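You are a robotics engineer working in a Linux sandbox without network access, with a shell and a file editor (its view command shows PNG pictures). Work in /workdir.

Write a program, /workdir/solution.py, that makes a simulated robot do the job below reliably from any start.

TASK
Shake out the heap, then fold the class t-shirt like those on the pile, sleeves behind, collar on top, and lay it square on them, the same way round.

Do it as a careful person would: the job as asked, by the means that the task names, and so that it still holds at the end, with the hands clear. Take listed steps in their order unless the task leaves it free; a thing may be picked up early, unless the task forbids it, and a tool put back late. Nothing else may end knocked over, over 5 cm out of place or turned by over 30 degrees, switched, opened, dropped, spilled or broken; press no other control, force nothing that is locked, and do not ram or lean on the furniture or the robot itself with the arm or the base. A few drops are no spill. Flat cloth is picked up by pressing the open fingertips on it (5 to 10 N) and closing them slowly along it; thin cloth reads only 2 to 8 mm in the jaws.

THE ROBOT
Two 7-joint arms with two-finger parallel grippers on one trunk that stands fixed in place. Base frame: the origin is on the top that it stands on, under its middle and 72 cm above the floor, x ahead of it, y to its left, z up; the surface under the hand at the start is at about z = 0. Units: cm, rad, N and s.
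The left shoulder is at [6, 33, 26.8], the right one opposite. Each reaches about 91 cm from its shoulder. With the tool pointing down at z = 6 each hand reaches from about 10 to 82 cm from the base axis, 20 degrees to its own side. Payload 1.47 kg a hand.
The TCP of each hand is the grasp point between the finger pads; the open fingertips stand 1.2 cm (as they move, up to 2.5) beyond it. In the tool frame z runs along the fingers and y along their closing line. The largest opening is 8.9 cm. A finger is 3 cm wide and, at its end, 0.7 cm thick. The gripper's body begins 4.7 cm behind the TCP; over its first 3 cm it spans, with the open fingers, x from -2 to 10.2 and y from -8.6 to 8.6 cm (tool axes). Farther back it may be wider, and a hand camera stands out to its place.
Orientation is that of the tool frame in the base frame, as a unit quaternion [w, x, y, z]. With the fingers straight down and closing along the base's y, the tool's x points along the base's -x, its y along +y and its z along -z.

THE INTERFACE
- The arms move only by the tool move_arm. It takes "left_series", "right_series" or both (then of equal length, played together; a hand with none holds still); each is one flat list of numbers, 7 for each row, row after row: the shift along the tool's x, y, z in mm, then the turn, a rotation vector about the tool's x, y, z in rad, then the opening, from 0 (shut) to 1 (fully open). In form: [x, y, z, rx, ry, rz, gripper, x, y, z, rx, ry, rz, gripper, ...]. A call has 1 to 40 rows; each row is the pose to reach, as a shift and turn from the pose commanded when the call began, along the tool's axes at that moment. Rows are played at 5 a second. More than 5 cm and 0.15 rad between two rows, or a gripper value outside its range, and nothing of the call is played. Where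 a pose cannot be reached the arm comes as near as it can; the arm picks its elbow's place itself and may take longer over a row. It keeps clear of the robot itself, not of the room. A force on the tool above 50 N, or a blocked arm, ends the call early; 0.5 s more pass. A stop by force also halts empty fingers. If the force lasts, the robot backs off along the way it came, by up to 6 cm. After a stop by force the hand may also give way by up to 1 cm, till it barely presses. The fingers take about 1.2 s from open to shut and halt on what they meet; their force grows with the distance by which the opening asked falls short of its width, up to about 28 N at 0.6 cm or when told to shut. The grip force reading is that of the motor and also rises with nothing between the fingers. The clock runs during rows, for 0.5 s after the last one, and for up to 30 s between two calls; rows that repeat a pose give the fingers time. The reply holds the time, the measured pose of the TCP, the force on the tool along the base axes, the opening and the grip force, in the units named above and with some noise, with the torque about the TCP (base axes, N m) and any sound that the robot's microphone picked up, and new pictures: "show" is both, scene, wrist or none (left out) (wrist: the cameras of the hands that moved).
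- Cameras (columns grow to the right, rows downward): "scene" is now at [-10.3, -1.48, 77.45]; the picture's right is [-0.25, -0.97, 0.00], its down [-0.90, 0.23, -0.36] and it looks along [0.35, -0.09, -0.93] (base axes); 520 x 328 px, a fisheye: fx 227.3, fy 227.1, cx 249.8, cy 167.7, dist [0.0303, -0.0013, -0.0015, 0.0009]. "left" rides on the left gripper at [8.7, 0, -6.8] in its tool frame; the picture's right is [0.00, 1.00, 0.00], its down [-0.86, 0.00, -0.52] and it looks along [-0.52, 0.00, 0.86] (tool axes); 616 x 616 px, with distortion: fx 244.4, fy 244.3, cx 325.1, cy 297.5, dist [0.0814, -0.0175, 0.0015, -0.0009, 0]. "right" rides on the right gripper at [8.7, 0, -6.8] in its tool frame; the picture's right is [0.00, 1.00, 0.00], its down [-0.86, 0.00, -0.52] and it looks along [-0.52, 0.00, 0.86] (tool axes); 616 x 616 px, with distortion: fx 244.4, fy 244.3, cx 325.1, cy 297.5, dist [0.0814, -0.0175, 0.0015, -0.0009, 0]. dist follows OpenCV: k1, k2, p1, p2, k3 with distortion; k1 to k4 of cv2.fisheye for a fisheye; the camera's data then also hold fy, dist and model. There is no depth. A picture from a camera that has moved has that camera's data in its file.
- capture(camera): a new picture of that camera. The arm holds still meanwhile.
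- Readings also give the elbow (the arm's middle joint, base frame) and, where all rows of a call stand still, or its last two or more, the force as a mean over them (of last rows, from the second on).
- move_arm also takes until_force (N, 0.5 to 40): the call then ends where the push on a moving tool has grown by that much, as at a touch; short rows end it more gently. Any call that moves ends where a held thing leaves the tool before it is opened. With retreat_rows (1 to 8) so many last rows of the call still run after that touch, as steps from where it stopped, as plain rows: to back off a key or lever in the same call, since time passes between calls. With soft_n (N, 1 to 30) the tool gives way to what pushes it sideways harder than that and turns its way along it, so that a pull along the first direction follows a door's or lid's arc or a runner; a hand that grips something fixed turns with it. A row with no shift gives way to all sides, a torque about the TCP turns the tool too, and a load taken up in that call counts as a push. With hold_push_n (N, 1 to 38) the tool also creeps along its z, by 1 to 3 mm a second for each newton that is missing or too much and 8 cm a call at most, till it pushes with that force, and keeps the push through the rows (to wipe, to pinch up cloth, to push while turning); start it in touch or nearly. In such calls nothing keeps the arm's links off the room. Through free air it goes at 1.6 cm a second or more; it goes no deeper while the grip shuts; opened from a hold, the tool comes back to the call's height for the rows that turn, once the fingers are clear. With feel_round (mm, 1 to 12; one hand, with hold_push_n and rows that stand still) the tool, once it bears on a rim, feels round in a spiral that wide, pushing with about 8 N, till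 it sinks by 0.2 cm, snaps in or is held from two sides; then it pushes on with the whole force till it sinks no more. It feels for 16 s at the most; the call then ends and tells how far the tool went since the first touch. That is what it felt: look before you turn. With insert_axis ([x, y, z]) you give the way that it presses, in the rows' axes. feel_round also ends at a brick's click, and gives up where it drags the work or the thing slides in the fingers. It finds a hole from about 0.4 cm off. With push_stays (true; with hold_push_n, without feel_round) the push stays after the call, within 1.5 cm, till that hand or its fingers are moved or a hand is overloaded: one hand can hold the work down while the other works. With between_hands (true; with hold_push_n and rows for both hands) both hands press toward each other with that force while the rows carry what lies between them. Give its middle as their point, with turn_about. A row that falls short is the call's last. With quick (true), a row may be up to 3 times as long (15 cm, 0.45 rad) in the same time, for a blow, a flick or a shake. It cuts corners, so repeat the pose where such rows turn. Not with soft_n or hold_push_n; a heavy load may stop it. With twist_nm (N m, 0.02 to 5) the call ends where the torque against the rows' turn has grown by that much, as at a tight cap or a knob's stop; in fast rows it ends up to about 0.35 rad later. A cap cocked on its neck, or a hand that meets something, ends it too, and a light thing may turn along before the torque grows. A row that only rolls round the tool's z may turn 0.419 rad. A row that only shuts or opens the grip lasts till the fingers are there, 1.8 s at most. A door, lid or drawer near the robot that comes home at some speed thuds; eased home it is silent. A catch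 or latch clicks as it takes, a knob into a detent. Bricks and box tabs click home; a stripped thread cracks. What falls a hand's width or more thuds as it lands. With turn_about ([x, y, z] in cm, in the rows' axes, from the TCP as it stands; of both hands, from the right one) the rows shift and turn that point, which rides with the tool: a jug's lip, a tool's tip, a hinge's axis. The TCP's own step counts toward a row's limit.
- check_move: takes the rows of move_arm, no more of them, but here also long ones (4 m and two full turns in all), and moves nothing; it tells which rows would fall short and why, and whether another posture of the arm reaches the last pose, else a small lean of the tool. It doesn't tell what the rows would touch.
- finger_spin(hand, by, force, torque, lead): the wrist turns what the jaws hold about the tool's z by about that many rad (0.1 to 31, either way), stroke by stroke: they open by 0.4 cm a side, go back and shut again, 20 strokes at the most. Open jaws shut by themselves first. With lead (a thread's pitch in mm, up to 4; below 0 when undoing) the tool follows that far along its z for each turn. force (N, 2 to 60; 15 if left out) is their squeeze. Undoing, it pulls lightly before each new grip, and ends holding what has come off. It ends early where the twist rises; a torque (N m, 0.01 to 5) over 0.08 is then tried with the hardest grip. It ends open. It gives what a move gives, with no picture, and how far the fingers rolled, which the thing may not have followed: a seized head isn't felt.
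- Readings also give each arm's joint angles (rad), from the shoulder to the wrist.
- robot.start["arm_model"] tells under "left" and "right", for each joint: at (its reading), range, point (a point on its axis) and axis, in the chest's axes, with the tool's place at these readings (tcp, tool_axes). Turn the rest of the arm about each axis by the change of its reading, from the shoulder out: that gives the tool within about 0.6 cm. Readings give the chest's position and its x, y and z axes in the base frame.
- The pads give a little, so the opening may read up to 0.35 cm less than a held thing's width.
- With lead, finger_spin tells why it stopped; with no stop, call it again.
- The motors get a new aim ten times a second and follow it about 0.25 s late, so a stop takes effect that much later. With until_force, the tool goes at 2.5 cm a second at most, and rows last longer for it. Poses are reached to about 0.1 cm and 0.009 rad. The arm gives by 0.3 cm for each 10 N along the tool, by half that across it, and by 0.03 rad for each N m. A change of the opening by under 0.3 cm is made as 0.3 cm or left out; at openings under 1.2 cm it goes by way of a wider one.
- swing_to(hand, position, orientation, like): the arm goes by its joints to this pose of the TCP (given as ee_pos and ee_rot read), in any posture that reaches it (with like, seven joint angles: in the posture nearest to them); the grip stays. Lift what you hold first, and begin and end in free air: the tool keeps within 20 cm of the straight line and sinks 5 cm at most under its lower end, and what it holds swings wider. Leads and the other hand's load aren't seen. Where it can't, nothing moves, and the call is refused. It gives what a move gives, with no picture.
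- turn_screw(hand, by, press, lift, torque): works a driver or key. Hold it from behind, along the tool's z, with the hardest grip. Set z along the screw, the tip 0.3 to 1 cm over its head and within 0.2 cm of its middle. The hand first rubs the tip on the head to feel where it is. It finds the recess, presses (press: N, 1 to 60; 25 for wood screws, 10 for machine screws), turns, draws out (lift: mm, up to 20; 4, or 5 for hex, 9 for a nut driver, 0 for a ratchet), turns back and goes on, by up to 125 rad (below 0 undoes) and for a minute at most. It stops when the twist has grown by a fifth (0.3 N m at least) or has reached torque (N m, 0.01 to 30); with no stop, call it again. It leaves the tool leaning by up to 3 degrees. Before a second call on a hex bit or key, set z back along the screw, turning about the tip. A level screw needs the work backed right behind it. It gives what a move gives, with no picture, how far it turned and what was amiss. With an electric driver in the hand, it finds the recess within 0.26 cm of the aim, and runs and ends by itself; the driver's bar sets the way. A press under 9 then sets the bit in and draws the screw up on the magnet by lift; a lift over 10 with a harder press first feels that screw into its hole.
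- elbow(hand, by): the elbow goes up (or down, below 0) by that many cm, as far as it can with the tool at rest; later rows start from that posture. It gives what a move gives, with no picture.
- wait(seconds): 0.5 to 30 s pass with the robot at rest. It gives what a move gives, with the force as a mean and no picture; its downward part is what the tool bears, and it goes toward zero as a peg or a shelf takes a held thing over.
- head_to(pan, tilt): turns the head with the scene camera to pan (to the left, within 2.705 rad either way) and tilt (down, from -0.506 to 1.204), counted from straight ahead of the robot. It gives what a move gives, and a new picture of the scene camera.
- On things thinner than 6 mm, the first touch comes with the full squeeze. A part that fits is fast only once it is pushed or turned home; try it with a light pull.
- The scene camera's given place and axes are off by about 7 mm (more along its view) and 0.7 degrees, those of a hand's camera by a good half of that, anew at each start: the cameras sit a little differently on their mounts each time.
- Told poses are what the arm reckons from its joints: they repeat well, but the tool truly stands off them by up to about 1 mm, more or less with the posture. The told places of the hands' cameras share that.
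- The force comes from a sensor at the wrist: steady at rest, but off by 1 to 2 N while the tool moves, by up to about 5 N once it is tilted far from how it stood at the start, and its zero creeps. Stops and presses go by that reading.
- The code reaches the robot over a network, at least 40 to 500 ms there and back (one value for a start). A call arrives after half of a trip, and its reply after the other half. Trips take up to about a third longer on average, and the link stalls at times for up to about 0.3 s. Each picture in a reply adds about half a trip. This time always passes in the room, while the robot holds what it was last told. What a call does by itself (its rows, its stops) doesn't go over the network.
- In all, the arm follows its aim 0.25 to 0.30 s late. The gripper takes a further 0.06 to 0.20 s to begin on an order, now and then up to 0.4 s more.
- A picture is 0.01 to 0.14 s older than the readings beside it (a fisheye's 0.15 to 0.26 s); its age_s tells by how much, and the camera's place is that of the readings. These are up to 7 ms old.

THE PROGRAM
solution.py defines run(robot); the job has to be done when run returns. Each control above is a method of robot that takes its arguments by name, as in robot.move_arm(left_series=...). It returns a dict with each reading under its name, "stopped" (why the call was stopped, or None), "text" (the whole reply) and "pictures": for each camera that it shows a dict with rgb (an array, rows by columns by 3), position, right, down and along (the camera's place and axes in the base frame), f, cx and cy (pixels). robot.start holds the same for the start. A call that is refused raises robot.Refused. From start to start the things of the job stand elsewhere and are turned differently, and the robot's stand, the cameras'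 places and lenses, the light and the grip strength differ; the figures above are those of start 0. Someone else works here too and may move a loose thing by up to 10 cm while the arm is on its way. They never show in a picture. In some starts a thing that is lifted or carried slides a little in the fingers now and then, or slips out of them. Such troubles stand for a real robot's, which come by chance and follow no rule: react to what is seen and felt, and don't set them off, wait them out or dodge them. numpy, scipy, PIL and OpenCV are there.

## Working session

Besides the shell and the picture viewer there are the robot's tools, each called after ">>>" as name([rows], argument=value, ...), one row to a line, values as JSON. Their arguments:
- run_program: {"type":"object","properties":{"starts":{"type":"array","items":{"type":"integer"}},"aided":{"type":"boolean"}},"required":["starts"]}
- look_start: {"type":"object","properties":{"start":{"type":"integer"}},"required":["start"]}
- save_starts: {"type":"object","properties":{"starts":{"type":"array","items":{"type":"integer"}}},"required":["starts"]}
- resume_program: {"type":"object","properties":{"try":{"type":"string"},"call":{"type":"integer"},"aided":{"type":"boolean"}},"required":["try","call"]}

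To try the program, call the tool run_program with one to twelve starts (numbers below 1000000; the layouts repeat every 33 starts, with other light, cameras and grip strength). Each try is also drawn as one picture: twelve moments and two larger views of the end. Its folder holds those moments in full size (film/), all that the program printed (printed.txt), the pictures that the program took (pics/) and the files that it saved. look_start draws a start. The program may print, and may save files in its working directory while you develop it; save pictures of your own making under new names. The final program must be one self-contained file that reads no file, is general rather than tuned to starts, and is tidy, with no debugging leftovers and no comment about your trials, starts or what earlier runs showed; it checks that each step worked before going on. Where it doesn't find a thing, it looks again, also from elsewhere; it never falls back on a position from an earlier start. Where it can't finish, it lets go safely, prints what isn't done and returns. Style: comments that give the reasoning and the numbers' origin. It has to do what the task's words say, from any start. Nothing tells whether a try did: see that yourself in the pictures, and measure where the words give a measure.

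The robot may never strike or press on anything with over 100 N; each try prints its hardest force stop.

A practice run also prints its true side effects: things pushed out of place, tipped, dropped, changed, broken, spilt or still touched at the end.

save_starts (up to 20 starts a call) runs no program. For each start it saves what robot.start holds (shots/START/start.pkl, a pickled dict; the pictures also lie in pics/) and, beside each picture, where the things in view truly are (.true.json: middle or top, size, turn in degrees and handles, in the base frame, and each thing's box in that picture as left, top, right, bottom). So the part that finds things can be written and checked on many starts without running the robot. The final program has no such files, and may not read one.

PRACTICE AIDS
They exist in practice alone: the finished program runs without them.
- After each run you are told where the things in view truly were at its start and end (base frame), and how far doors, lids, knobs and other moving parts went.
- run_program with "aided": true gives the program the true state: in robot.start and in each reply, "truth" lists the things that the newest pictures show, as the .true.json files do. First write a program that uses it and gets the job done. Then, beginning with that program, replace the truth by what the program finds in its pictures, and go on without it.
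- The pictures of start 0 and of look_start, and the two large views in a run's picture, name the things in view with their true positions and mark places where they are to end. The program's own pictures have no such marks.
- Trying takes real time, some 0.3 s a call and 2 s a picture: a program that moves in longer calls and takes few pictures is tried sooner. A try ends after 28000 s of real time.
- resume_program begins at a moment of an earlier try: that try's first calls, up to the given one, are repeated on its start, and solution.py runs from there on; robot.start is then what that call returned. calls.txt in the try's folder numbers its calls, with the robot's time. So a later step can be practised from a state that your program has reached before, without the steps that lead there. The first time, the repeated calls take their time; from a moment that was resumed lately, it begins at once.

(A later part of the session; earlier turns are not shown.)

```bash
cd /workdir; cat src/g_lay.py src/h_fold.py src/i_pile.py src/j_job.py
```

```text
# ---------------------------------------------------------------- laying it flat

# Tracks for the hem. The first pose is for shaking; then the collar is brought to the table, which it meets
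# at the frame's origin, and the shirt is laid down over 39 cm. Far out the hands cannot be held so high:
# there the shirt hangs down beside the table and is drawn up over its edge.
FROM_ABOVE = np.array([(6, 44.3), (-2, 43.3), (1, 39.3), (10, 30.3), (19, 21.3), (39, 0.5)])
OVER_EDGE = np.array([(18, 44.3), (6, 41.3), (-4, 30.3), (-4, 26.3), (8, 19.3), (39, 0.5)])
HALF_SHIRT = np.array([(2, 4), (4, 14), (6, 17.5), (8, 21), (15, 19), (15, 15), (21, 15), (27, 15), (33, 15), (39, 15), (39, 5)])
SLEEVE = 15.0  # from the line of a side's fold to the sleeve's tip
SHIRT = np.r_[HALF_SHIRT, HALF_SHIRT * [1, -1], patch(5, 37, 9)]  # its points as it is laid


def squared(points, frame, first=0.15, last=0.85):
    """The frame set on the cloth's rear edge and along its middle line; and the cloth's length and width.

    The middle line is taken between these shares of its length.
    """
    local = frame.local(points)
    stations = local[:, 0].min() + np.ptp(local[:, 0]) * np.linspace(first, last, 9)
    right, left = edges(local, stations)
    slope, offset = np.polyfit(stations, (left + right) / 2, 1)
    frame, width = Frame(frame.place([0, offset]), frame.angle + np.arctan(slope)), np.median(left - right)
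    back, front = edges(frame.local(points)[:, ::-1], np.linspace(-0.4, 0.4, 9) * width)
    return Frame(frame.place([np.nanmedian(back), 0]), frame.angle), np.nanmax(front) - np.nanmedian(back), width


def tuck(start, inward, high, beyond=0.0):
    """A local way that folds cloth under along the ridge in the pinch.

    The hand rises at 45 degrees over the part that stays, till the rest hangs free. It comes back the same way,
    so the rest is laid down first. At the end the fingers lean, so that the ridge falls outward when let go.
    """
    heights = high * np.array([0, 0.25, 0.5, 0.75, 1, 0.8, 0.6, 0.4, 0.25, 0.12, 0])
    return_share = np.clip(np.arange(-4, 7) / 6, 0, 1)
    xy = start + np.outer(heights - beyond * return_share, inward)
    z = np.maximum(heights + 0.3 * return_share, np.r_[ON_CLOTH, [0.9] * 10])
    return pose(at_height(xy, z), heading(inward) + np.pi / 2, np.outer(0.3 * np.minimum(1.5 * return_share, 1), inward))


def either_way(first, second, apart=False):
    """The options of giving two local ways to the hands; if they work close together, with the cameras outward."""
    turns = [[np.pi * (along(way[0, TURN]) @ (other - way)[0, :2] > 0)] if apart else [0, np.pi]
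             for way, other in ((first, second), (second, first))]
    return [dict(zip(hands, (first + pose(turn=a), second + pose(turn=b))))
            for hands in (HANDS, HANDS[::-1]) for a in turns[0] for b in turns[1]]


class Layer(Opener):
    def __init__(self, robot):
        super().__init__(robot)
        self.laying = {}

    def plan_laying(self):
        """Places for the shirt to lie flat and be folded, by the side that the left hand is on as it is laid."""
        half = self.room.pile.width / 2
        # The folds as they will lie in the frame of a lay, by the lowest and the highest pose of the hands.
        folds = [either_way(*(tuck((a, s * half), (0, -s), SLEEVE)[[0, 4]] for a in (3.5, 38))) for s in (1, -1)]
        folds.append(either_way(*(tuck((22, s * (half - 2.3)), (-1, 0), 19)[[0, 4]] for s in (1, -1)), apart=True))
        pinched = [(a, s * b) for a, b in ((4.5, half), (39, HEM / 2)) for s in (1, -1)]

        def plan(side, track):
            def cost(frames):
                over_table = self.room.table.inside(frames.place([(-3, b) for b in np.linspace(-11, 11, 5)])).max(-1) + 0.5
                return self.hanging_at(-3)(frames) + (track is OVER_EDGE) * np.maximum(over_table, 0)

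            stages = [[abreast(track, HEM / 2, side, turns) for turns in IN_OR_OUT]]
            frame, margin = self.place_for(SHIRT, stages + folds, cost, pinched)
            return margin - cost(frame), (frame, track)

        self.laying = usable({side: max(plan(side, FROM_ABOVE), plan(side, OVER_EDGE), key=lambda found: found[0])
                              for side in (1, -1)})

    def lay_by_hem(self, edge, length):
        """Lifts the shirt by the corners of its hem, shakes it and lays it down; returns the frame, None without room.

        The same face stays up: turned over, the hem would lie doubled where the fingers held it.
        """
        half, options, frames = length / 2 - 1.9, [], []
        corners = edge.local(self.room.table.onto(edge.place([(INSET, half), (INSET, -half)])))
        for side, (frame, track) in self.laying.items():
            for turns in IN_OR_OUT:
                start = abreast([(corners[:, 0].max(), ON_CLOTH)], half, -side, turns)
                start = edge.ways({h: changed(way, tip=[way[0, 0], np.clip(way[0, 1], *corners[::-1, 1]), ON_CLOTH])
                                   for h, way in start.items()})
                slack = frame.ways(abreast(track[:1], min(np.ptp(corners[:, 1]), HEM) / 2 - 0.5, side, turns))
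                lay = joined(slack, frame.ways(abreast(finer(track, 2), HEM / 2, side, turns)))
                for h in HANDS:
                    lay[h] = changed(lay[h], turn=start[h][0, TURN] + wrap(lay[h][0, TURN] - start[h][0, TURN]))
                ways = joined(start, swing(at_row(start, 0), at_row(lay, 0)), at_row(lay, slice(1, None)))
                options.append({h: facing(h, way) for h, way in ways.items()})
                frames.append(frame)
        k, ways, room = self.choose(options, give=from_pinch(len(options[0]["left"])))
        if room < -2.5:
            return None
        self.pinch(ways, inward=edge.place([15, 0]))
        self.lay_down(at_row(ways, slice(1, None)), frames[k])
        return frames[k]

    def lies_flat(self, view, laid):
        """The shirt's frame on its hem and its width, if it lies as it was laid, smooth and with the print up."""
        hem = self.find_hem(view)
        if not hem or abs(wrap(hem[0].angle - laid.angle - np.pi)) > 0.4 or not view.shows_print():
            return None
        frame, length, width = squared(view.points, hem[0], 0.08, 0.5)
        right, left = edges(frame.local(view.points), np.linspace(0.05, 0.85, 17) * length)
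        outer = np.array([left, -right]) - width / 2
        # A T-shirt is about 1.35 times as long as its body is wide. A doubled sleeve does no harm:
        # it falls open when it hangs.
        whole = 1.22 < length / width < 1.48 and np.abs(outer[:, :10]).max() < 2.5 and outer[:, 10:].min() > -4
        if whole and abs(width - HEM - 3.5) < 2.5 and abs(frame.local(view.picture)[:, 1].mean()) < 2.5:
            return frame, width
        return None

    def lay_flat(self, view):
        """From any heap to the shirt lying flat with its print up; returns the view, and what lies_flat gives.

        Spread by its sleeves, the shirt has a straight hem; laid by that, it lies flat.
        """
        tips, covered = None, 0.0
        for _ in range(8):
            hem = self.find_hem(view)
            laid = hem and self.lay_by_hem(*hem)
            if laid:
                view = self.look(laid.place(SHIRT))
                flat = self.lies_flat(view, laid)
                if flat:
                    return view, *flat
            if hem:
                # The sleeves' tips lie farthest out at 65 degrees from the way to the collar; a hand is 5 cm thick.
                to_collar = laid.angle + np.pi if laid else hem[0].angle
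                points = view.points[self.room.table.from_walls(view.points) > 3.5]
                tips = [corner(points, along(to_collar + turn)) for turn in (1.13, -1.13)]
            side = tips and self.take_sleeves(view, tips)
            if not side:
                self.take_diagonal(view)
                covered = 0.0
            view, frame, held = self.spread([side] if side else self.spreading)
            # As long as each spreading opens it further, there is no need to begin anew.
            tips = self.tips_after_diagonal(view, frame, held) if view.area(view.mask) > 1.08 * covered else None
            covered = view.area(view.mask)
        raise Setback("the shirt does not come to lie flat")


# ---------------------------------------------------------------- folding

# Soft cloth that is turned over by its edge stays doubled where the fingers held it. So each fold is pinched
# along its own line instead, and what lies beyond is tucked under.
SIDE_SPAN = 3.5
DEEP_SPAN = 6.0  # so wide a pinch raises a ridge that takes in the layers below
ROUNDING = 1.5  # the pile's top is seen this much shorter and narrower than its rounded sides stand


def straight(stations, places):
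    """How far places lie at most from a straight line over stations."""
    return np.abs(places - np.polyval(np.polyfit(stations, places, 1), stations)).max() if np.isfinite(places).all() else np.inf


def collar_middle(points, picture):
    """The second coordinate midway between the collar's tips, which stand 5 cm to either side of the print."""
    guide = picture[:, 1].mean()
    shoulders = [points[np.abs(points[:, 1] - guide - b) < 3.3] for b in (5.3, -5.3)]
    tips = [part[part[:, 0] > part[:, 0].max() - 0.5, 1].mean() if len(part) else guide for part in shoulders]
    return np.clip(np.mean(tips), guide - 1, guide + 1)


class Folder(Layer):
    def tuck_under(self, frame, options, span):
        """Pinches with both hands and plays the option, of local tucks, that has most room."""
        _, ways, room = self.choose([frame.ways(option) for option in options], give=from_pinch(11), enough=1.5, tries=8)
        if room < -2:
            raise Setback("the hands have no room to fold the shirt")
        self.pinch(ways, span, lifted=at_row(ways, 1))
        self.move(at_row(ways, slice(2, 5)), step=3)
        self.move(at_row(ways, slice(5, None)), step=2)
        self.let_go(*HANDS, span=span)

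    def fold_side(self, view, frame, side, at_hem, at_collar):
        """Tucks one side under with its sleeve; returns the view of the shirt.

        The pinches lie at_hem from the other side's edge, and at_collar from the middle of the collar.
        """
        for _ in range(2):
            local = frame.local(view.points) * [1, side]
            back, top = np.percentile(local[:, 0], [1, 100])
            collar = collar_middle(local, frame.local(view.picture) * [1, side])
            lines = np.array([np.mean(edges(local, back + np.array([3, 5, 7]))[0]) + at_hem, collar + at_collar])
            # The fingers, 3 cm wide, stand just inside the hem, and inside the shoulder's slope.
            ends = edges(local[:, ::-1], lines + [0, SIDE_SPAN / 2])
            starts = np.array([(ends[0, 0] + 2, side * lines[0]), (ends[1, 1] - 1.7, side * lines[1])])
            if not np.isfinite(starts).all():
                break
            starts = frame.local(self.room.table.onto(frame.place(starts)))
            self.tuck_under(frame, either_way(*(tuck(start, (0, -side), SLEEVE) for start in starts)), SIDE_SPAN)
            view = self.look(frame.place(patch(back, top, 16)), level=0.8)
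            if not view.shows_print():
                break
            stations = np.linspace(back + 3, top - 6, 12)
            other, folded = edges(frame.local(view.points) * [1, side], stations)
            if straight(stations, folded) < 1.2 and abs(np.mean((folded - other)[:4]) - at_hem) < 2:
                return view
        raise Setback("a side of the shirt does not stay folded under")

    def fold_in_half(self, view, frame):
        """Tucks the lower half under the chest; returns where the packet should lie, heading toward its fold."""
        frame, length, _ = squared(view.points, frame)
        # The bend takes some of the length, and the pile's rounded edges are seen about 0.5 cm short.
        fold = length - self.room.pile.length - 1.7
        right, left = np.mean(edges(frame.local(view.points), fold + np.array([-1, 0, 1])), 1)
        # A doubled hem falls open by up to 2.5 cm; at the end the packet is drawn straight by 1 cm.
        ways = [tuck((fold, b), (1, 0), max(fold, 18.5), 1.0) for b in (left - 2.2, right + 2.2)]
        self.tuck_under(frame, either_way(*ways, apart=True), DEEP_SPAN)
        return Frame(frame.place([(length + fold) / 2 - 3, 0]), frame.angle + np.pi)

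    def fold(self, view, frame, width):
        # Each shoulder sags outward by 1.5 cm while the halves hang, so the strip is made to taper toward the collar.
        # A tuck ends 0.6 cm inside its pinch, and the second one draws the first fold out by 0.8 cm.
        half = (self.room.pile.width + ROUNDING) / 2
        view = self.fold_side(view, frame, 1, width / 2 + half - 0.5, half - 1.7)
        view = self.fold_side(view, frame, -1, 2 * half - 0.8, half - 0.9)
        return self.fold_in_half(view, frame)


# ---------------------------------------------------------------- onto the pile

# The mast stands between the place for folding and the pile, and cloth held in two hands cannot pass it;
# held in one, the packet would fall apart. So it is pushed past the mast, lying flat, and lifted from there.
ON_PACKET = 0.6  # the height of its layers under the fingers
FOLD_INSET = 2.5  # the pinch lies this far inside the fold, with the outer finger just beyond it
MAST_X = -5.0  # where the mast stands at the height of the wrists


class Packet:
    """The folded shirt as seen: its frame lies in the middle and heads toward the fold."""

    def __init__(self, view, near):
        frame, _, self.width = squared(view.points, near)
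        back = frame.local(view.points)[:, 0].min()  # the tips of the collar
        front = np.nanmedian(edges(frame.local(view.points)[:, ::-1], np.linspace(-0.35, 0.35, 7) * self.width)[1])
        self.frame, self.length, self.view = Frame(frame.place([(back + front) / 2, 0]), frame.angle), front - back, view
        self.cloth = patch(-self.length / 2, self.length / 2, self.width / 2)

    def faults(self, pile, slack=0.0):
        """What keeps it from passing as neatly folded, by the task's measures and slack cm more."""
        off = np.subtract([self.length, self.width], [pile.length + ROUNDING, pile.width + ROUNDING])
        beyond = np.abs(self.frame.local(self.view.points)) - [self.length / 2, self.width / 2]
        checks = {"is not of the pile's size": np.abs(off).max() < 2.5 + slack,
                  "has cloth sticking out": beyond.max() < 2.0 + slack,
                  "is not square": self.view.area(self.view.mask) > 0.85 * (self.length - slack) * (self.width - slack),
                  "is rumpled": self.view.roughness() < 11 + slack,
                  "does not show its print": self.view.shows_print()}
        return [fault for fault, passed in checks.items() if not passed]

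    def holds(self, track, side, turns, lean=0.0):
        """Local ways of both hands at the ends of the fold; lean swings the fingertips toward the collar."""
< truncated lines 257-260 >
...s).items()}


class Piler(Folder):
    def object_to(self, faults):
        if faults:
            raise Setback("the folded shirt " + " and ".join(faults))

    def see_packet(self, near, slack=1.0):
        packet = Packet(self.look(near.place(patch(-11, 11, 10)), level=1.5), near)
        self.object_to(packet.faults(self.room.pile, slack))
        return packet

    def as_packet(self, view):
        """The shirt as a packet, if it lies neatly folded; its print lies toward the fold."""
        middle, angle, length, width = box(view.points)
        if not view.shows_print() or length > self.room.pile.length + 6 or width < self.room.pile.width - 3:
            return None
        packet = Packet(view, Frame(middle, max(angle + QUARTERS, key=lambda a: (view.picture.mean(0) - middle) @ along(a))))
        return None if packet.faults(self.room.pile) else packet

    def gates(self):
        """Frames in the gaps between the post and the pedestals, heading toward the pile's side of the robot."""
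        for shoulder in SHOULDER.values():
            pedestal = shoulder[:2]
            middle = unit(pedestal) * (np.linalg.norm(pedestal) + POST_RADIUS - PEDESTAL_RADIUS) / 2
            yield Frame(middle, heading(left_of(pedestal) * np.sign(left_of(pedestal)[0] * self.room.pile.frame.origin[0])))

    def find_station(self, packet):
        """A gate, and a place beyond it where both hands get at the packet's fold."""
        pile, plans = self.room.pile, []
        beyond, front = np.sign(pile.frame.origin[0] - MAST_X), packet.length / 2 - FOLD_INSET
        options = [packet.holds([(front, ON_PACKET)], side, (np.pi, np.pi)) for side in (1, -1)]
        for gate in self.gates():
            def fit(frames):
                way = [Frame(gate.origin + share * (frames.origin - gate.origin),
                             gate.angle + share ** 2 * wrap(frames.angle - gate.angle)) for share in (0.4, 0.7, 1)]
                firm = self.room.table.inside(frames.place([(front, b) for b in (-7, 7)])).min(-1) - 3
                return np.min([self.room.for_sliding(step.place(packet.cloth)).min(-1) for step in way] + [firm], 0)

            def cost(frames):
                corners = frames.place([(front, b) for b in (-packet.width / 2, packet.width / 2)])
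                wrong_side = np.maximum(3 - beyond * (corners[..., 0] - MAST_X), 0).max(-1)
                return (wrong_side + 0.7 * np.abs(wrap(frames.angle + np.pi - pile.frame.angle))
                        + 0.5 * np.abs(wrap(frames.angle - gate.angle)) + 0.04 * np.linalg.norm(frames.origin - gate.origin, axis=-1))

            station, margin = self.room.best_frame(fit, (0, 0), [options], gate.place([12, 0]), 16, cost, enough=2.5)
            plans.append((margin - cost(station), gate, station))
        return max(plans, key=lambda plan: plan[0])[1:]

    def slide(self, hand, way, force=4.0):
        """Presses the open fingertips lightly on the packet, which makes it follow them as a whole."""
        if np.linalg.norm(flange(way)[:, :2] - SHOULDER[hand][:2], axis=1).min() < 22:
            # So close by its own base the arm has to lay its elbow over, which it keeps up in plain rows only.
            self.travel({hand: way[0] + pose(9 * UP)})
            self.set_elbow(hand, -SWIVEL)
            self.go({hand: way[:1] + pose(0.3 * UP)})
            pressing = {}
        else:
            self.touch_down({hand: way[0]})
            pressing = {"hold_push_n": force}
        for first in range(1, len(way), 4):
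            if first == 1 or not pressing:
                self.play({hand: [self.where(hand)] * (5 if first == 1 else 2)}, hold_push_n=force)
            part = {hand: changed(way, tip=at_height(way, self.where(hand)[Z]))[first:first + 4]}
            if not self.go(part, step=2, **pressing) or not self.arrived(part, 3.0):
                break
        self.let_go(hand, span=way[0, OPENING])

    def push(self, packet, goals):
        """Slides the packet over the table through the frames in goals; returns it as then seen."""
        lead = 3.0  # the fingers stand this far ahead of its middle, so that they mostly pull

        def margins(ways):
            (way,) = ways.values()
            turned = np.pi * (np.cos(way[..., :1, TURN] - packet.frame.angle) < 0)
            cloth = self.room.for_sliding(Frame(way[..., :2], way[..., TURN] + turned).place(packet.cloth - [lead, 0]))
            return np.concatenate([self.room.for_arms(ways, folded=9.5), cloth], -1)

        frames = [packet.frame] + goals
        keys = pose([at_height(frame.origin, ON_PACKET) for frame in frames], np.unwrap([frame.angle for frame in frames]), opening=7)
        way = resampled(keys, np.linspace(0, len(keys) - 1, 13))
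        way[:, :2] += lead * along(way[:, TURN])
        give = np.outer([0] + [1] * 11 + [0], (2, 0, 0.2, 0, 0)) + (0, 0, 0, 0.15, 0.02)
        options = [{h: facing(h, way + pose(turn=turn))} for h in HANDS for turn in (0, np.pi)]
        ways = self.choose(options, give=give, enough=1.5, margins=margins)[1]
        if self.room.for_arms(ways, folded=9.5).min() < -2:
            raise Setback("there is no room to push the packet along")
        ((hand, way),) = ways.items()
        self.slide(hand, way)
        end = self.where(hand)
        angle = packet.frame.angle + end[TURN] - way[0, TURN]
        return self.see_packet(Frame(end[:2] - lead * along(angle), angle))

    def tow(self, packet):
        """Brings the packet through the gap between the post and a pedestal, till the hands have room to lift it.

        Returns it as then seen, and the ways for lifting it.
        """
        gate, station = self.find_station(packet)
        for arrivals in (0, 0, 0, 1, 1, 2):
            off = np.linalg.norm(packet.frame.origin - station.origin) + 10 * abs(wrap(packet.frame.angle - station.angle))
            if off < 8:
                ways, room = self.lifting_ways(packet)
                if room > (-2 if off < 3 else -arrivals):
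                    return packet, ways
            ahead, aside = gate.local(packet.frame.origin)
            if ahead > -6 or gate.local(station.origin)[0] < -17:
                goals = [station]
            elif abs(aside) < 6 and abs(wrap(packet.frame.angle - gate.angle)) < 0.35:
                goals = [Frame(gate.place([-6, 0]), gate.angle), station]
            else:
                # The mouth of the gate, or as near to it as the table allows.
                mouths = Frame(gate.place([(-17, b) for b in range(-5, 6)]), np.full(11, gate.angle))
                rooms = np.minimum(self.room.for_sliding(mouths.place(packet.cloth)).min(-1), 3)
                goals = [mouths[np.argmax(rooms - 0.1 * np.abs(np.arange(-5, 6)))]]
            packet = self.push(packet, goals)
        raise Setback("there is no room to lift the packet onto the pile")

    def lifting_ways(self, packet):
        """The ways that lift the packet by its fold and lay it on the pile, collar first; and their room."""
        pile, start = self.room.pile, packet.frame
        target = Frame(pile.frame.origin, start.angle + wrap(pile.frame.angle + np.pi - start.angle))
        front, hang = packet.length / 2 - FOLD_INSET, packet.length - FOLD_INSET - 0.5
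        shares = np.linspace(0, 1, 7)
        lay = np.c_[front - (hang + 0.5) * (1 - shares), pile.height + 1.3 + (hang - 1) * (1 - shares)]
        lay = np.vstack([lay[0] + [0, 2.5], lay])
        # It is carried in a bow, so that what hangs keeps off the bar under the mast.
        away = pose(np.outer(10 * np.sin(np.linspace(0, np.pi, 5)), [np.sign(pile.frame.origin[0] - MAST_X), 0, 0]))
        options, costs = [], []
        for side, turns in ((side, turns) for side in (1, -1) for turns in IN_OR_OUT):
            lift = start.ways(packet.holds([(front, z) for z in (ON_PACKET, 4, 12, 21)], side, turns))
            # Near the mast the wrists have to stay back while the fingertips reach the collar's end.
            for lean in (0, 0.35, 0.7, 1.0):
                end = target.ways(packet.holds(lay, side, turns, lean + (0.35 - lean) * np.r_[0, shares] ** 2))
                for h in HANDS:
                    end[h] = changed(end[h], turn=lift[h][0, TURN] + target.angle - start.angle)
                carry = swing(at_row(lift, -1), at_row(end, 0))
                ways = joined(lift, {h: way + away for h, way in carry.items()}, at_row(end, slice(1, None)))
                options.append({h: facing(h, way) for h, way in ways.items()})
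                costs.append(0.5 * lean + 1.5 * np.count_nonzero(np.equal(turns, 0)))
        give = np.array([AT_PINCH] + [(0, 0, 0.2, 0.3, 0.5)] * 13 + [(0, 0, 0.12, 0.2, 0.3)] * 2)
        return self.choose(options, costs, give, enough=1.5, tries=8)[1:]

    def lift_onto_pile(self, ways):
        self.pinch(ways, DEEP_SPAN, lifted=at_row(ways, 1))
        # Close by the mast a hand may fall a little short; that is put right on the pile.
        for part, step in ((slice(2, 4), 3), (slice(4, 9), 3), (slice(9, None), 2)):
            self.move(at_row(ways, part), within=4.0, step=step)
        self.let_go(*HANDS, span=DEEP_SPAN)

    def see_on_pile(self, packet):
        """How far the packet lies off the pile's middle, and what else is amiss.

        Its outline merges with the pile's, so its print tells where it lies.
        """
        pile = self.room.pile
        view = self.top_view(self.photograph(*self.overhead(pile.frame.origin)), pile.frame.origin, pile.height + 1.2)
        if not view or not view.shows_print():
            return np.zeros(2), ["does not show its print"]
        off = pile.frame.local(view.picture).mean(0) + packet.frame.local(packet.view.picture).mean(0)
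        local = pile.frame.local(view.points)
        beyond = np.r_[local.max(0), -local.min(0)] - np.tile([pile.length + ROUNDING, pile.width + ROUNDING], 2) / 2
        checks = {"does not lie square on the pile": beyond.max() < 2.5 and np.abs(off).max() < 2.5,
                  "is not of the pile's size": (beyond[:2] + beyond[2:]).max() < 3,
                  "is rumpled": view.roughness() < 12 and len(view.picture) > 0.7 * len(packet.view.picture)}
        return off, [fault for fault, passed in checks.items() if not passed]

    def square_up(self, packet):
        """Nudges the packet to the pile's middle; returns what is still amiss."""
        pile = self.room.pile
        off, faults = self.see_on_pile(packet)
        for _ in range(2):
            if not 1.5 < np.linalg.norm(off) < 6:
                break
            # It follows the fingers for about 70 % of their way; they stand ahead of its middle, so as to pull.
            stroke = pile.frame.place([at_height(off * (1 - share / 0.7) - 3 * unit(off), pile.height + 1) for share in (0, 1)])
            options = [{h: facing(h, pose(stroke, turn, opening=7))} for h in HANDS for turn in pile.frame.angle + QUARTERS]
            _, ways, room = self.choose(options, give=AT_PINCH)
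            if room < -1:
                break
            self.slide(*next(iter(ways.items())), force=3)
            off, faults = self.see_on_pile(packet)
        return faults


# ---------------------------------------------------------------- the job

LAST_START = 1000.0  # s; no new attempt begins later, and one takes some 500 s


class Job(Piler):
    def __init__(self, robot):
        super().__init__(robot)
        self.on_pile = False

    def has_time(self):
        return self.now["t"] < LAST_START

    def object_to(self, faults):
        """With no time left to fold it anew, a packet with faults still goes onto the pile."""
        if self.has_time():
            super().object_to(faults)

    def find_shirt(self, sights):
        """The view of the shirt on the table: by the head's pictures, by new ones, or by a hand's over the zone."""
        for turn in (0.0, 0.4, -0.4):
            if not sights:
                self.travel({})
            pieces = self.cloth_on_table(sights or self.look_round(turn))
            view = pieces and self.look(max(pieces, key=len)[::5], level=2.0, needed=False)
            if view:
                return view
            sights = None
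        return self.look(self.zone + patch(-20, 20, 20), level=2.0)

    def put_down(self):
        """What a hand still holds up is laid out in the zone, so that it does not fall on anything."""
        try:
            high = sorted((h for h in self.holding if self.where(h)[Z] > 8), key=self.width)
            self.let_go(*(self.holding - set(high[-1:])), rise=4)
            if high:
                self.draw_out(high[-1], DROP)
        except (Setback, self.robot.Refused) as trouble:
            print("The shirt is let go where it is:", trouble)
        self.let_go(*self.holding)

    def take_off_pile(self):
        pile = self.room.pile
        spot = pile.frame.place([[0, 0, pile.height + 1]])
        ways = self.choose([{h: facing(h, pose(spot, turn))} for h in HANDS for turn in EIGHTHS], give=AT_PINCH)[1]
        self.pinch(ways)
        self.on_pile = False
        self.draw_out(*ways, DROP)
        self.let_go(*ways)

    def prepare(self):
        """Finds the table and the pile, and the places to work at; returns the head's pictures."""
        sights = self.survey()
        self.zone = self.find_zone()
        self.plan_laying()
        self.plan_opening([-side for side in self.laying])
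        return sights

    def attempt(self):
        """Does the job from what is now seen; returns what is amiss at the end."""
        if self.holding:
            self.put_down()
        if self.on_pile:
            self.take_off_pile()
        view = self.find_shirt(None if self.spreading else self.prepare())
        packet = self.as_packet(view) or self.see_packet(self.fold(*self.lay_flat(view)), slack=0.0)
        # The pile may have been moved meanwhile.
        self.room.pile = self.measure_pile(self.room.pile.frame.origin, self.room.pile.height) or self.room.pile
        packet, ways = self.tow(packet)
        self.lift_onto_pile(ways)
        self.on_pile = True
        faults = self.square_up(packet)
        self.object_to(faults)
        return faults and "the folded shirt " + " and ".join(faults)

    def work(self):
        while True:
            try:
                return self.attempt()
            except (Setback, self.robot.Refused) as trouble:
                if not self.has_time():
                    raise
                print(f"At {self.now['t']:.0f} s: {trouble}.")

    def stand_clear(self):
        if self.holding:
            self.put_down()
        if self.room:
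            self.travel({})


def run(robot):
    job = Job(robot)
    for step in (job.work, job.stand_clear):
        try:
            amiss = step()
        except (Setback, robot.Refused) as trouble:
            amiss = trouble
        if amiss:
            print(f"Not done: {amiss}.")
```

```bash
cd /workdir; sed -n 28,38p src/i_pile.py; cat dev/dbg.py dev/e15.py; cat dev/lg.sh dev/cl.sh dev/vs.py dev/mocks.sh; ls; ls tries* -d; ls dev
```

```text
                  "is not square": self.view.area(self.view.mask) > 0.85 * (self.length - slack) * (self.width - slack),
                  "is rumpled": self.view.roughness() < 11 + slack,
                  "does not show its print": self.view.shows_print()}
        return [fault for fault, passed in checks.items() if not passed]

    def holds(self, track, side, turns, lean=0.0):
        """Local ways of both hands at the ends of the fold; lean swings the fingertips toward the collar."""
        local = self.frame.local(self.view.points)
        right, left = np.mean(edges(local, self.length / 2 - FOLD_INSET - np.array([0, 1, 2])), 1)
        half = np.fmin(np.fmax((left - right) / 2, self.width / 2 - 1.5), self.width / 2) - 2.2
        return {h: changed(way, lean=np.multiply.outer(lean, [-1, 0])) for h, way in abreast(track, half, side, turns).items()}


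# ---- development only
import time, pickle, sys, os
_T0 = time.time(); _N = [0]; LIMIT = [1e9]
class Overtime(BaseException): pass
def LOG(*a):
    open('log.txt', 'a').write(' '.join(str(x) for x in a) + '\n')
def print(*a): LOG('SAYS', *a)
def F(a, k=1): return ','.join(f'{v:.{k}f}' for v in np.ravel(a))
def who(n=2, skip=('go', 'play', 'call', 'move', '_logged', 'who', 'wrapper', 'lk')):
    fr = sys._getframe(1); names = []
    while fr and len(names) < n:
        if fr.f_code.co_name not in skip and fr.f_code.co_name[0] not in '_<': names.append(fr.f_code.co_name)
        fr = fr.f_back
    return '<'.join(names)
_call = Arms.call
def _logged(self, name, **kw):
    if time.time() - _T0 > LIMIT[0]: raise Overtime()
    l = _call(self, name, **kw); _N[0] += 1
    LOG(f"{_N[0]} [{time.time()-_T0:.0f} t={l['t']:.1f} c={time.process_time():.0f}] {who()} " + ' '.join(f"{h[0].upper()} {F(self.where(h)[:6])} w{l[h+'_grip_width']} F{l[h+'_wrist_force'][2]:.0f} q{F(l[h+'_joint angles'])}" for h in HANDS), (l.get('stopped') or '')[:150], ' '.join(x[:200] for x in l['text'].split('\n') if 'short' in x))
    return l
Arms.call = _logged
def truth(r, tag=''):
    T = [t for t in r.get('truth', []) if 'teal' in t['name']]
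    if not T: return None
    T = T[0]; LOG(f"   truth {tag} own {T['own_corners']} neck {T['neck']} open {T['lies_open']} top {T['top_z']} corners {T['corners']}"); return T
def ident(robot):
    for s in range(33):
        d = pickle.load(open(f'/workdir/shots/{s}/start.pkl', 'rb'))
        if np.allclose(d['left_ee_pos'], robot.start['left_ee_pos'], atol=.1) and np.allclose(d['right_ee_pos'], robot.start['right_ee_pos'], atol=.1): return s
_V = [0]
def snap(view, tag, marks=(), half=32):
    c = view.colours; g = np.exp(c[..., 2]); im = np.clip(np.stack([g * np.exp(c[..., 1]), g, g * np.exp(c[..., 0])], -1) * 1.15, 0, 255).astype('u1')
    im[~view.seen] = 40
    if view.mask is not None:
        im[view.mask & ~ndimage.binary_erosion(view.mask)] = (255, 255, 0)
        if view.area(view.mask) < 600 and max(box(view.points)[2:]) < 30: half = 20
    im = np.ascontiguousarray(im)
    for m in marks:
        i = (np.asarray(m)[:2] - view.grid.corner) / view.grid.cell; cv2.circle(im, (int(i[1]), int(i[0])), 1, (0, 0, 255), -1)
    n = im.shape[0] // 2; k = min(n, int(half / view.grid.cell)); im = im[n - k:n + k, n - k:n + k][::-1, ::-1]
    _V[0] += 1; cv2.imwrite(f'v{_V[0]:02d}_{tag}.png', im)
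    pickle.dump((view.grid.corner, np.packbits(view.mask), view.mask.shape, view.picture.astype('f2')), open(f'v{_V[0]:02d}.pkl', 'wb'))
def after(cls, name, f):
    o = getattr(cls, name)
    def wrapper(self, *a, **k):
        r = o(self, *a, **k); f(self, r, *a); return r
    setattr(cls, name, wrapper)
def _looked(self, view, *a):
    if view is None: LOG('   nothing seen'); return
    T = truth(self.shot, 'look')
    snap(view, f'{_N[0]}' + who(1)[:9], T['own_corners'] + [T['neck']] if T else ())
after(Eyes, 'look', _looked)
def _picture(self, camera):
    self.shot = self.robot.capture(camera=camera); _N[0] += 1; return self.shot['pictures'][camera]
Arms.picture = _picture
def _chosen(self, r, *a):
    lean = max(np.linalg.norm(w[0, LEAN]) for w in r[1].values())
    if who(1) not in ('let_go', 'height_by_sight', 'take_sleeves') and who(2) != 'spreading_ways<take_sleeves' and (r[2] < .5 or who(1) in ('lifting_ways',)): LOG('   room', who(1), ''.join(h[0] for h in r[1]), r[0], round(float(r[2]), 1), 'lean0', F(lean, 2))
after(Hands, 'choose', _chosen)
after(Hands, 'find_way', lambda self, r, *a: r[1] > 1.2 and LOG('   lack', ''.join(h[0] for h in r[0]), F(r[1])))
def _flat(self, r, view, laid):
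    f, l, w = squared(view.points, Frame(laid.origin, laid.angle + np.pi), .08, .5); a, b = edges(f.local(view.points), np.linspace(.05, .85, 9) * l)
    LOG('   FLAT' if r else '   notflat', f't={self.now["t"]:.0f}', F([l, w]), 'print', len(view.picture) // 16, F(f.local(view.picture).mean(0) - [l, 0]) if len(view.picture) else '', F(b, 0), F(-a, 0), 'rough', F(view.roughness(), 0))
after(Layer, 'lies_flat', _flat)
def _faults(self, r, pile, *a):
    loc = self.frame.local(self.view.points); v = self.view
    LOG('   packet', F(self.frame.origin, 0), F(np.degrees(wrap(self.frame.angle)), 0), 'LW', F([self.length, self.width]), 'w', F(np.diff(edges(loc, [9, 4.5, 0, -4, -7]), axis=0)), 'out', F((np.abs(loc) - [self.length / 2, self.width / 2]).max(0)),
        'fill', F(v.area(v.mask) / self.length / self.width, 2), 'pr', F(self.frame.local(v.picture).mean(0)) if len(v.picture) else '', 'rough', F(v.roughness(), 0), *r)
after(Packet, 'faults', _faults)
def _tv(pic, middle, height, o=Eyes.top_view):
    v = o(pic, middle, height); _tv.last = v; return v
Eyes.top_view = staticmethod(_tv)
def _onpile(self, r, packet):
    p, v = self.room.pile, _tv.last; loc = p.frame.local(v.points); T = truth(self.shot, 'end')
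    snap(v, f'{_N[0]}pile', [*p.frame.place([(a * 11.45, b * 9.45) for a in (-1, 0, 1) for b in (-1, 0, 1)])], 20)
    LOG('   ONPILE', f't={self.now["t"]:.0f}', 'off', F(r[0]), 'ext', F(loc.max(0)), F(-loc.min(0)), 'w', F(np.diff(edges(loc, [-9, -4.5, 0, 4, 7]), axis=0)), 'rough', F(v.roughness(), 0), *r[1])
    if T: LOG('   END corners', F(p.frame.local(T['corners'])), 'own', F(p.frame.local(T['own_corners'])), 'neck', F(p.frame.local(T['neck'])), 'top', T['top_z'])
after(Piler, 'see_on_pile', _onpile)
after(Folder, 'fold_side', lambda self, r, v, f, s, *a: LOG('   side', F(np.diff(edges(f.local(r.points), [3, 11, 19, 27, 35]), axis=0)), 'rough', F(r.roughness(), 0)))
after(Piler, 'find_station', lambda self, r, *a: LOG('   station', F(r[1].origin), F(np.degrees(wrap(r[1].angle)), 0)))
after(Hands, 'pinch', lambda self, r, *a: who(1) in ('tuck_under', 'lift_onto_pile') and LOG('   held', F([self.width(h) for h in HANDS if h in self.holding], 2)))
after(Eyes, 'measure_pile', lambda self, p, *a: LOG('pile', *((F(p.frame.origin), F(np.degrees(p.frame.angle)), F([p.length, p.width, p.height])) if p else ())))
after(Layer, 'take_sleeves', lambda self, r, v, *a: LOG('   sleeves', r, 'print', len(v.picture) // 16))
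after(Opener, 'take_diagonal', lambda self, r, *a: LOG('   diag'))
after(Layer, 'lay_by_hem', lambda self, r, *a: LOG('   hem', [s for s, (f, _) in self.laying.items() if f is r], F(a[1])))
def keep(j):
    pickle.dump(dict(table=vars(j.room.table), pile=(j.room.pile.frame.origin, j.room.pile.frame.angle, j.room.pile.length, j.room.pile.width, j.room.pile.height), zone=j.zone), open('state.pkl', 'wb'))
def _planned(j, *a):
    LOG('final', *[f'{n}{s}: {F(f.origin, 0)} {F(np.degrees(wrap(f.angle)), 0)}' for n, d in (('L', {f'{s}{"e" * (t is OVER_EDGE)}': f for s, (f, t) in j.laying.items()}), ('S', j.spreading)) for s, f in d.items()]); keep(j)
    j.call('head_to', pan=0 if j.zone[0] > 0 else -2.7, tilt=1.2)
after(Opener, 'plan_opening', _planned)
_usable = usable
def usable(plans):
    LOG('bf', *[f'{s}: {F(p[0])}' for s, p in plans.items()]); return _usable(plans)
def guarded(f):
    def run(robot):
        import traceback
        try: f(robot)
        except Overtime: LOG('OVERTIME')
        except Exception: LOG(traceback.format_exc())
    return run
_run = run

def _lenient(self, faults):
    if faults: LOG('   FAULT', faults)
    if self.packet_size > 29 or 'does not show its print' in faults: Piler.object_to(self, faults)
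Job.object_to = _lenient
after(Packet, 'faults', lambda p, r, *a: setattr(Job, 'packet_size', max(p.length, p.width)))
after(Piler, 'see_on_pile', lambda *a: setattr(Job, 'packet_size', 0))
after(Layer, 'lies_flat', lambda j, r, *a: r and LIMIT.__setitem__(0, 5400))

@guarded
def run(robot):
    LIMIT[0] = 3400
    _run(robot)
# lg.sh run starts...: the lines of the log that are not calls, and the calls that stopped
r=$1; shift
for s in "$@"; do echo "== $s: $(sed -e 's/ q[-0-9.,]*//g' runs/${r}_start$s/log.txt | grep -v 'truth \|^bf\|Traceback\|File \|\^\^\|^\[\]\|   held' | awk '/^[0-9]+ \[/{n=$1; if ($0 ~ /stopped|short|blocked/ && $0 !~ /as much as was asked/) {sub(/ L .* F-?[0-9]+ /," "); print substr($0,1,170)}; next} {print "@" n " " substr($0,1,190)}' | tr -s ' ' | tr '\n' ';')"; done
# cl.sh run start from to [pattern]: calls in short
awk -v a=$3 -v b=$4 '/^[0-9]+ \[/{n=$1} n>=a && n<=b' runs/$1_start$2/log.txt | grep -v 'straighten\|^final' | grep "${5:-.}" | sed -e 's/ q[-0-9.,]*//g; s/ \[[0-9]* t=[0-9.]* c=[0-9]*\]//; s/,-*0\.0,-*0\.0 / /g; s/follow<travel/tr/; s/ F-*[01] / /g; s/ F-*[01]$//; s/ corners .*//' -e 's/L -16.[0-9],2[45].[0-9],4[23].[0-9],-2.8 w[0-9.]*/Lp/; s/L 29.[456],37.[0-9],4[23].[0-9],0.2 w[0-9.]*/Lp/; s/R 29.[456],-37.[0-9],4[23].[0-9],-0.2 w[0-9.]*/Rp/; s/R -16.[0-9],-2[45].[0-9],4[23].[0-9],2.8 w[0-9.]*/Rp/' | cut -c1-${W:-170}
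import sys,glob,cv2,numpy as np
# vs.py run size starts... : one row of top views for each start
run=sys.argv[1]; H=int(sys.argv[2]); rows=[]; N=1560//H
for s in sys.argv[3:]:
    s,*sl=s.split(':'); fs=sorted(glob.glob(f'runs/{run}_start{s}/v[0-9]*.png'))
    if sl: fs=fs[slice(*[int(x) if x else None for x in (sl+[''])[:2]])]
    for f in fs:
        im=cv2.resize(cv2.imread(f),(H,H),interpolation=cv2.INTER_AREA); cv2.putText(im,s+' '+f.split('/')[-1][4:-4],(2,11),0,.42,(255,255,255),1); rows.append(im)
rows+=[rows[0]*0]*(-len(rows)%N)
cv2.imwrite('v/a.jpg',np.vstack([np.hstack(rows[i:i+N]) for i in range(0,len(rows),N)]),[cv2.IMWRITE_JPEG_QUALITY,90])
cd /workdir; export OMP_NUM_THREADS=1 OPENBLAS_NUM_THREADS=1; echo "$@" | tr ' ' '\n' | xargs -P2 -I{} sh -c "python3 dev/mock.py {} $MV"
for s in "$@"; do echo "== $s $(grep -v '^[0-9]' /tmp/mock$s/log.txt | grep -v '^pile\|   packet\|^None\|Traceback\|held\|flat\|FLAT\|   side\|^layout\|diag\|ONPILE\|\^\^' | tr -s ' ' | tr '\n' ';' | sed 's/room //g; s/lean0 //g; s/tuck_under/t/g; s/lifting_ways/T3/g; s/ print [0-9]*//g; s/\] [0-9.]*;/];/g' | cut -c1-${W:-620}) $(grep '^[0-9]' /tmp/mock$s/log.txt | tail -1 | cut -d' ' -f1,3,4)"; done
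python3 - "$@" <<'P'
import sys,cv2,numpy as np,os
ims=[cv2.imread(f'/tmp/mock{s}/plan.png') for s in sys.argv[1:] if os.path.exists(f'/tmp/mock{s}/plan.png')]; N=min(5,len(ims)); ims+=[ims[0]*0]*(-len(ims)%N)
cv2.imwrite('v/a.jpg',np.vstack([np.hstack(ims[i:i+N]) for i in range(0,len(ims),N)]))
P
dev
old
pics
runs
shots
sim
solution.py
src
start0
state
v
base0.py
cam.py
cat.py
cl.sh
dbg.py
e10.py
e11.py
e12.py
e13.py
e14.py
e15.py
e16.py
e17.py
e7.py
e8.py
e9.py
kin.py
lay.py
lg.sh
mock.py
mocks.sh
mont.py
pl.py
pl2.py
raw.py
sheet.py
sw.py
t1.py
t2.py
t3.py
t4.py
t5.py
tabs.pkl
top.py
tops.py
vs.py
x0.py
x1.py
x1_flap.py
xl.sh
xp.pyls: cannot access 'tries*': No such file or directory
```

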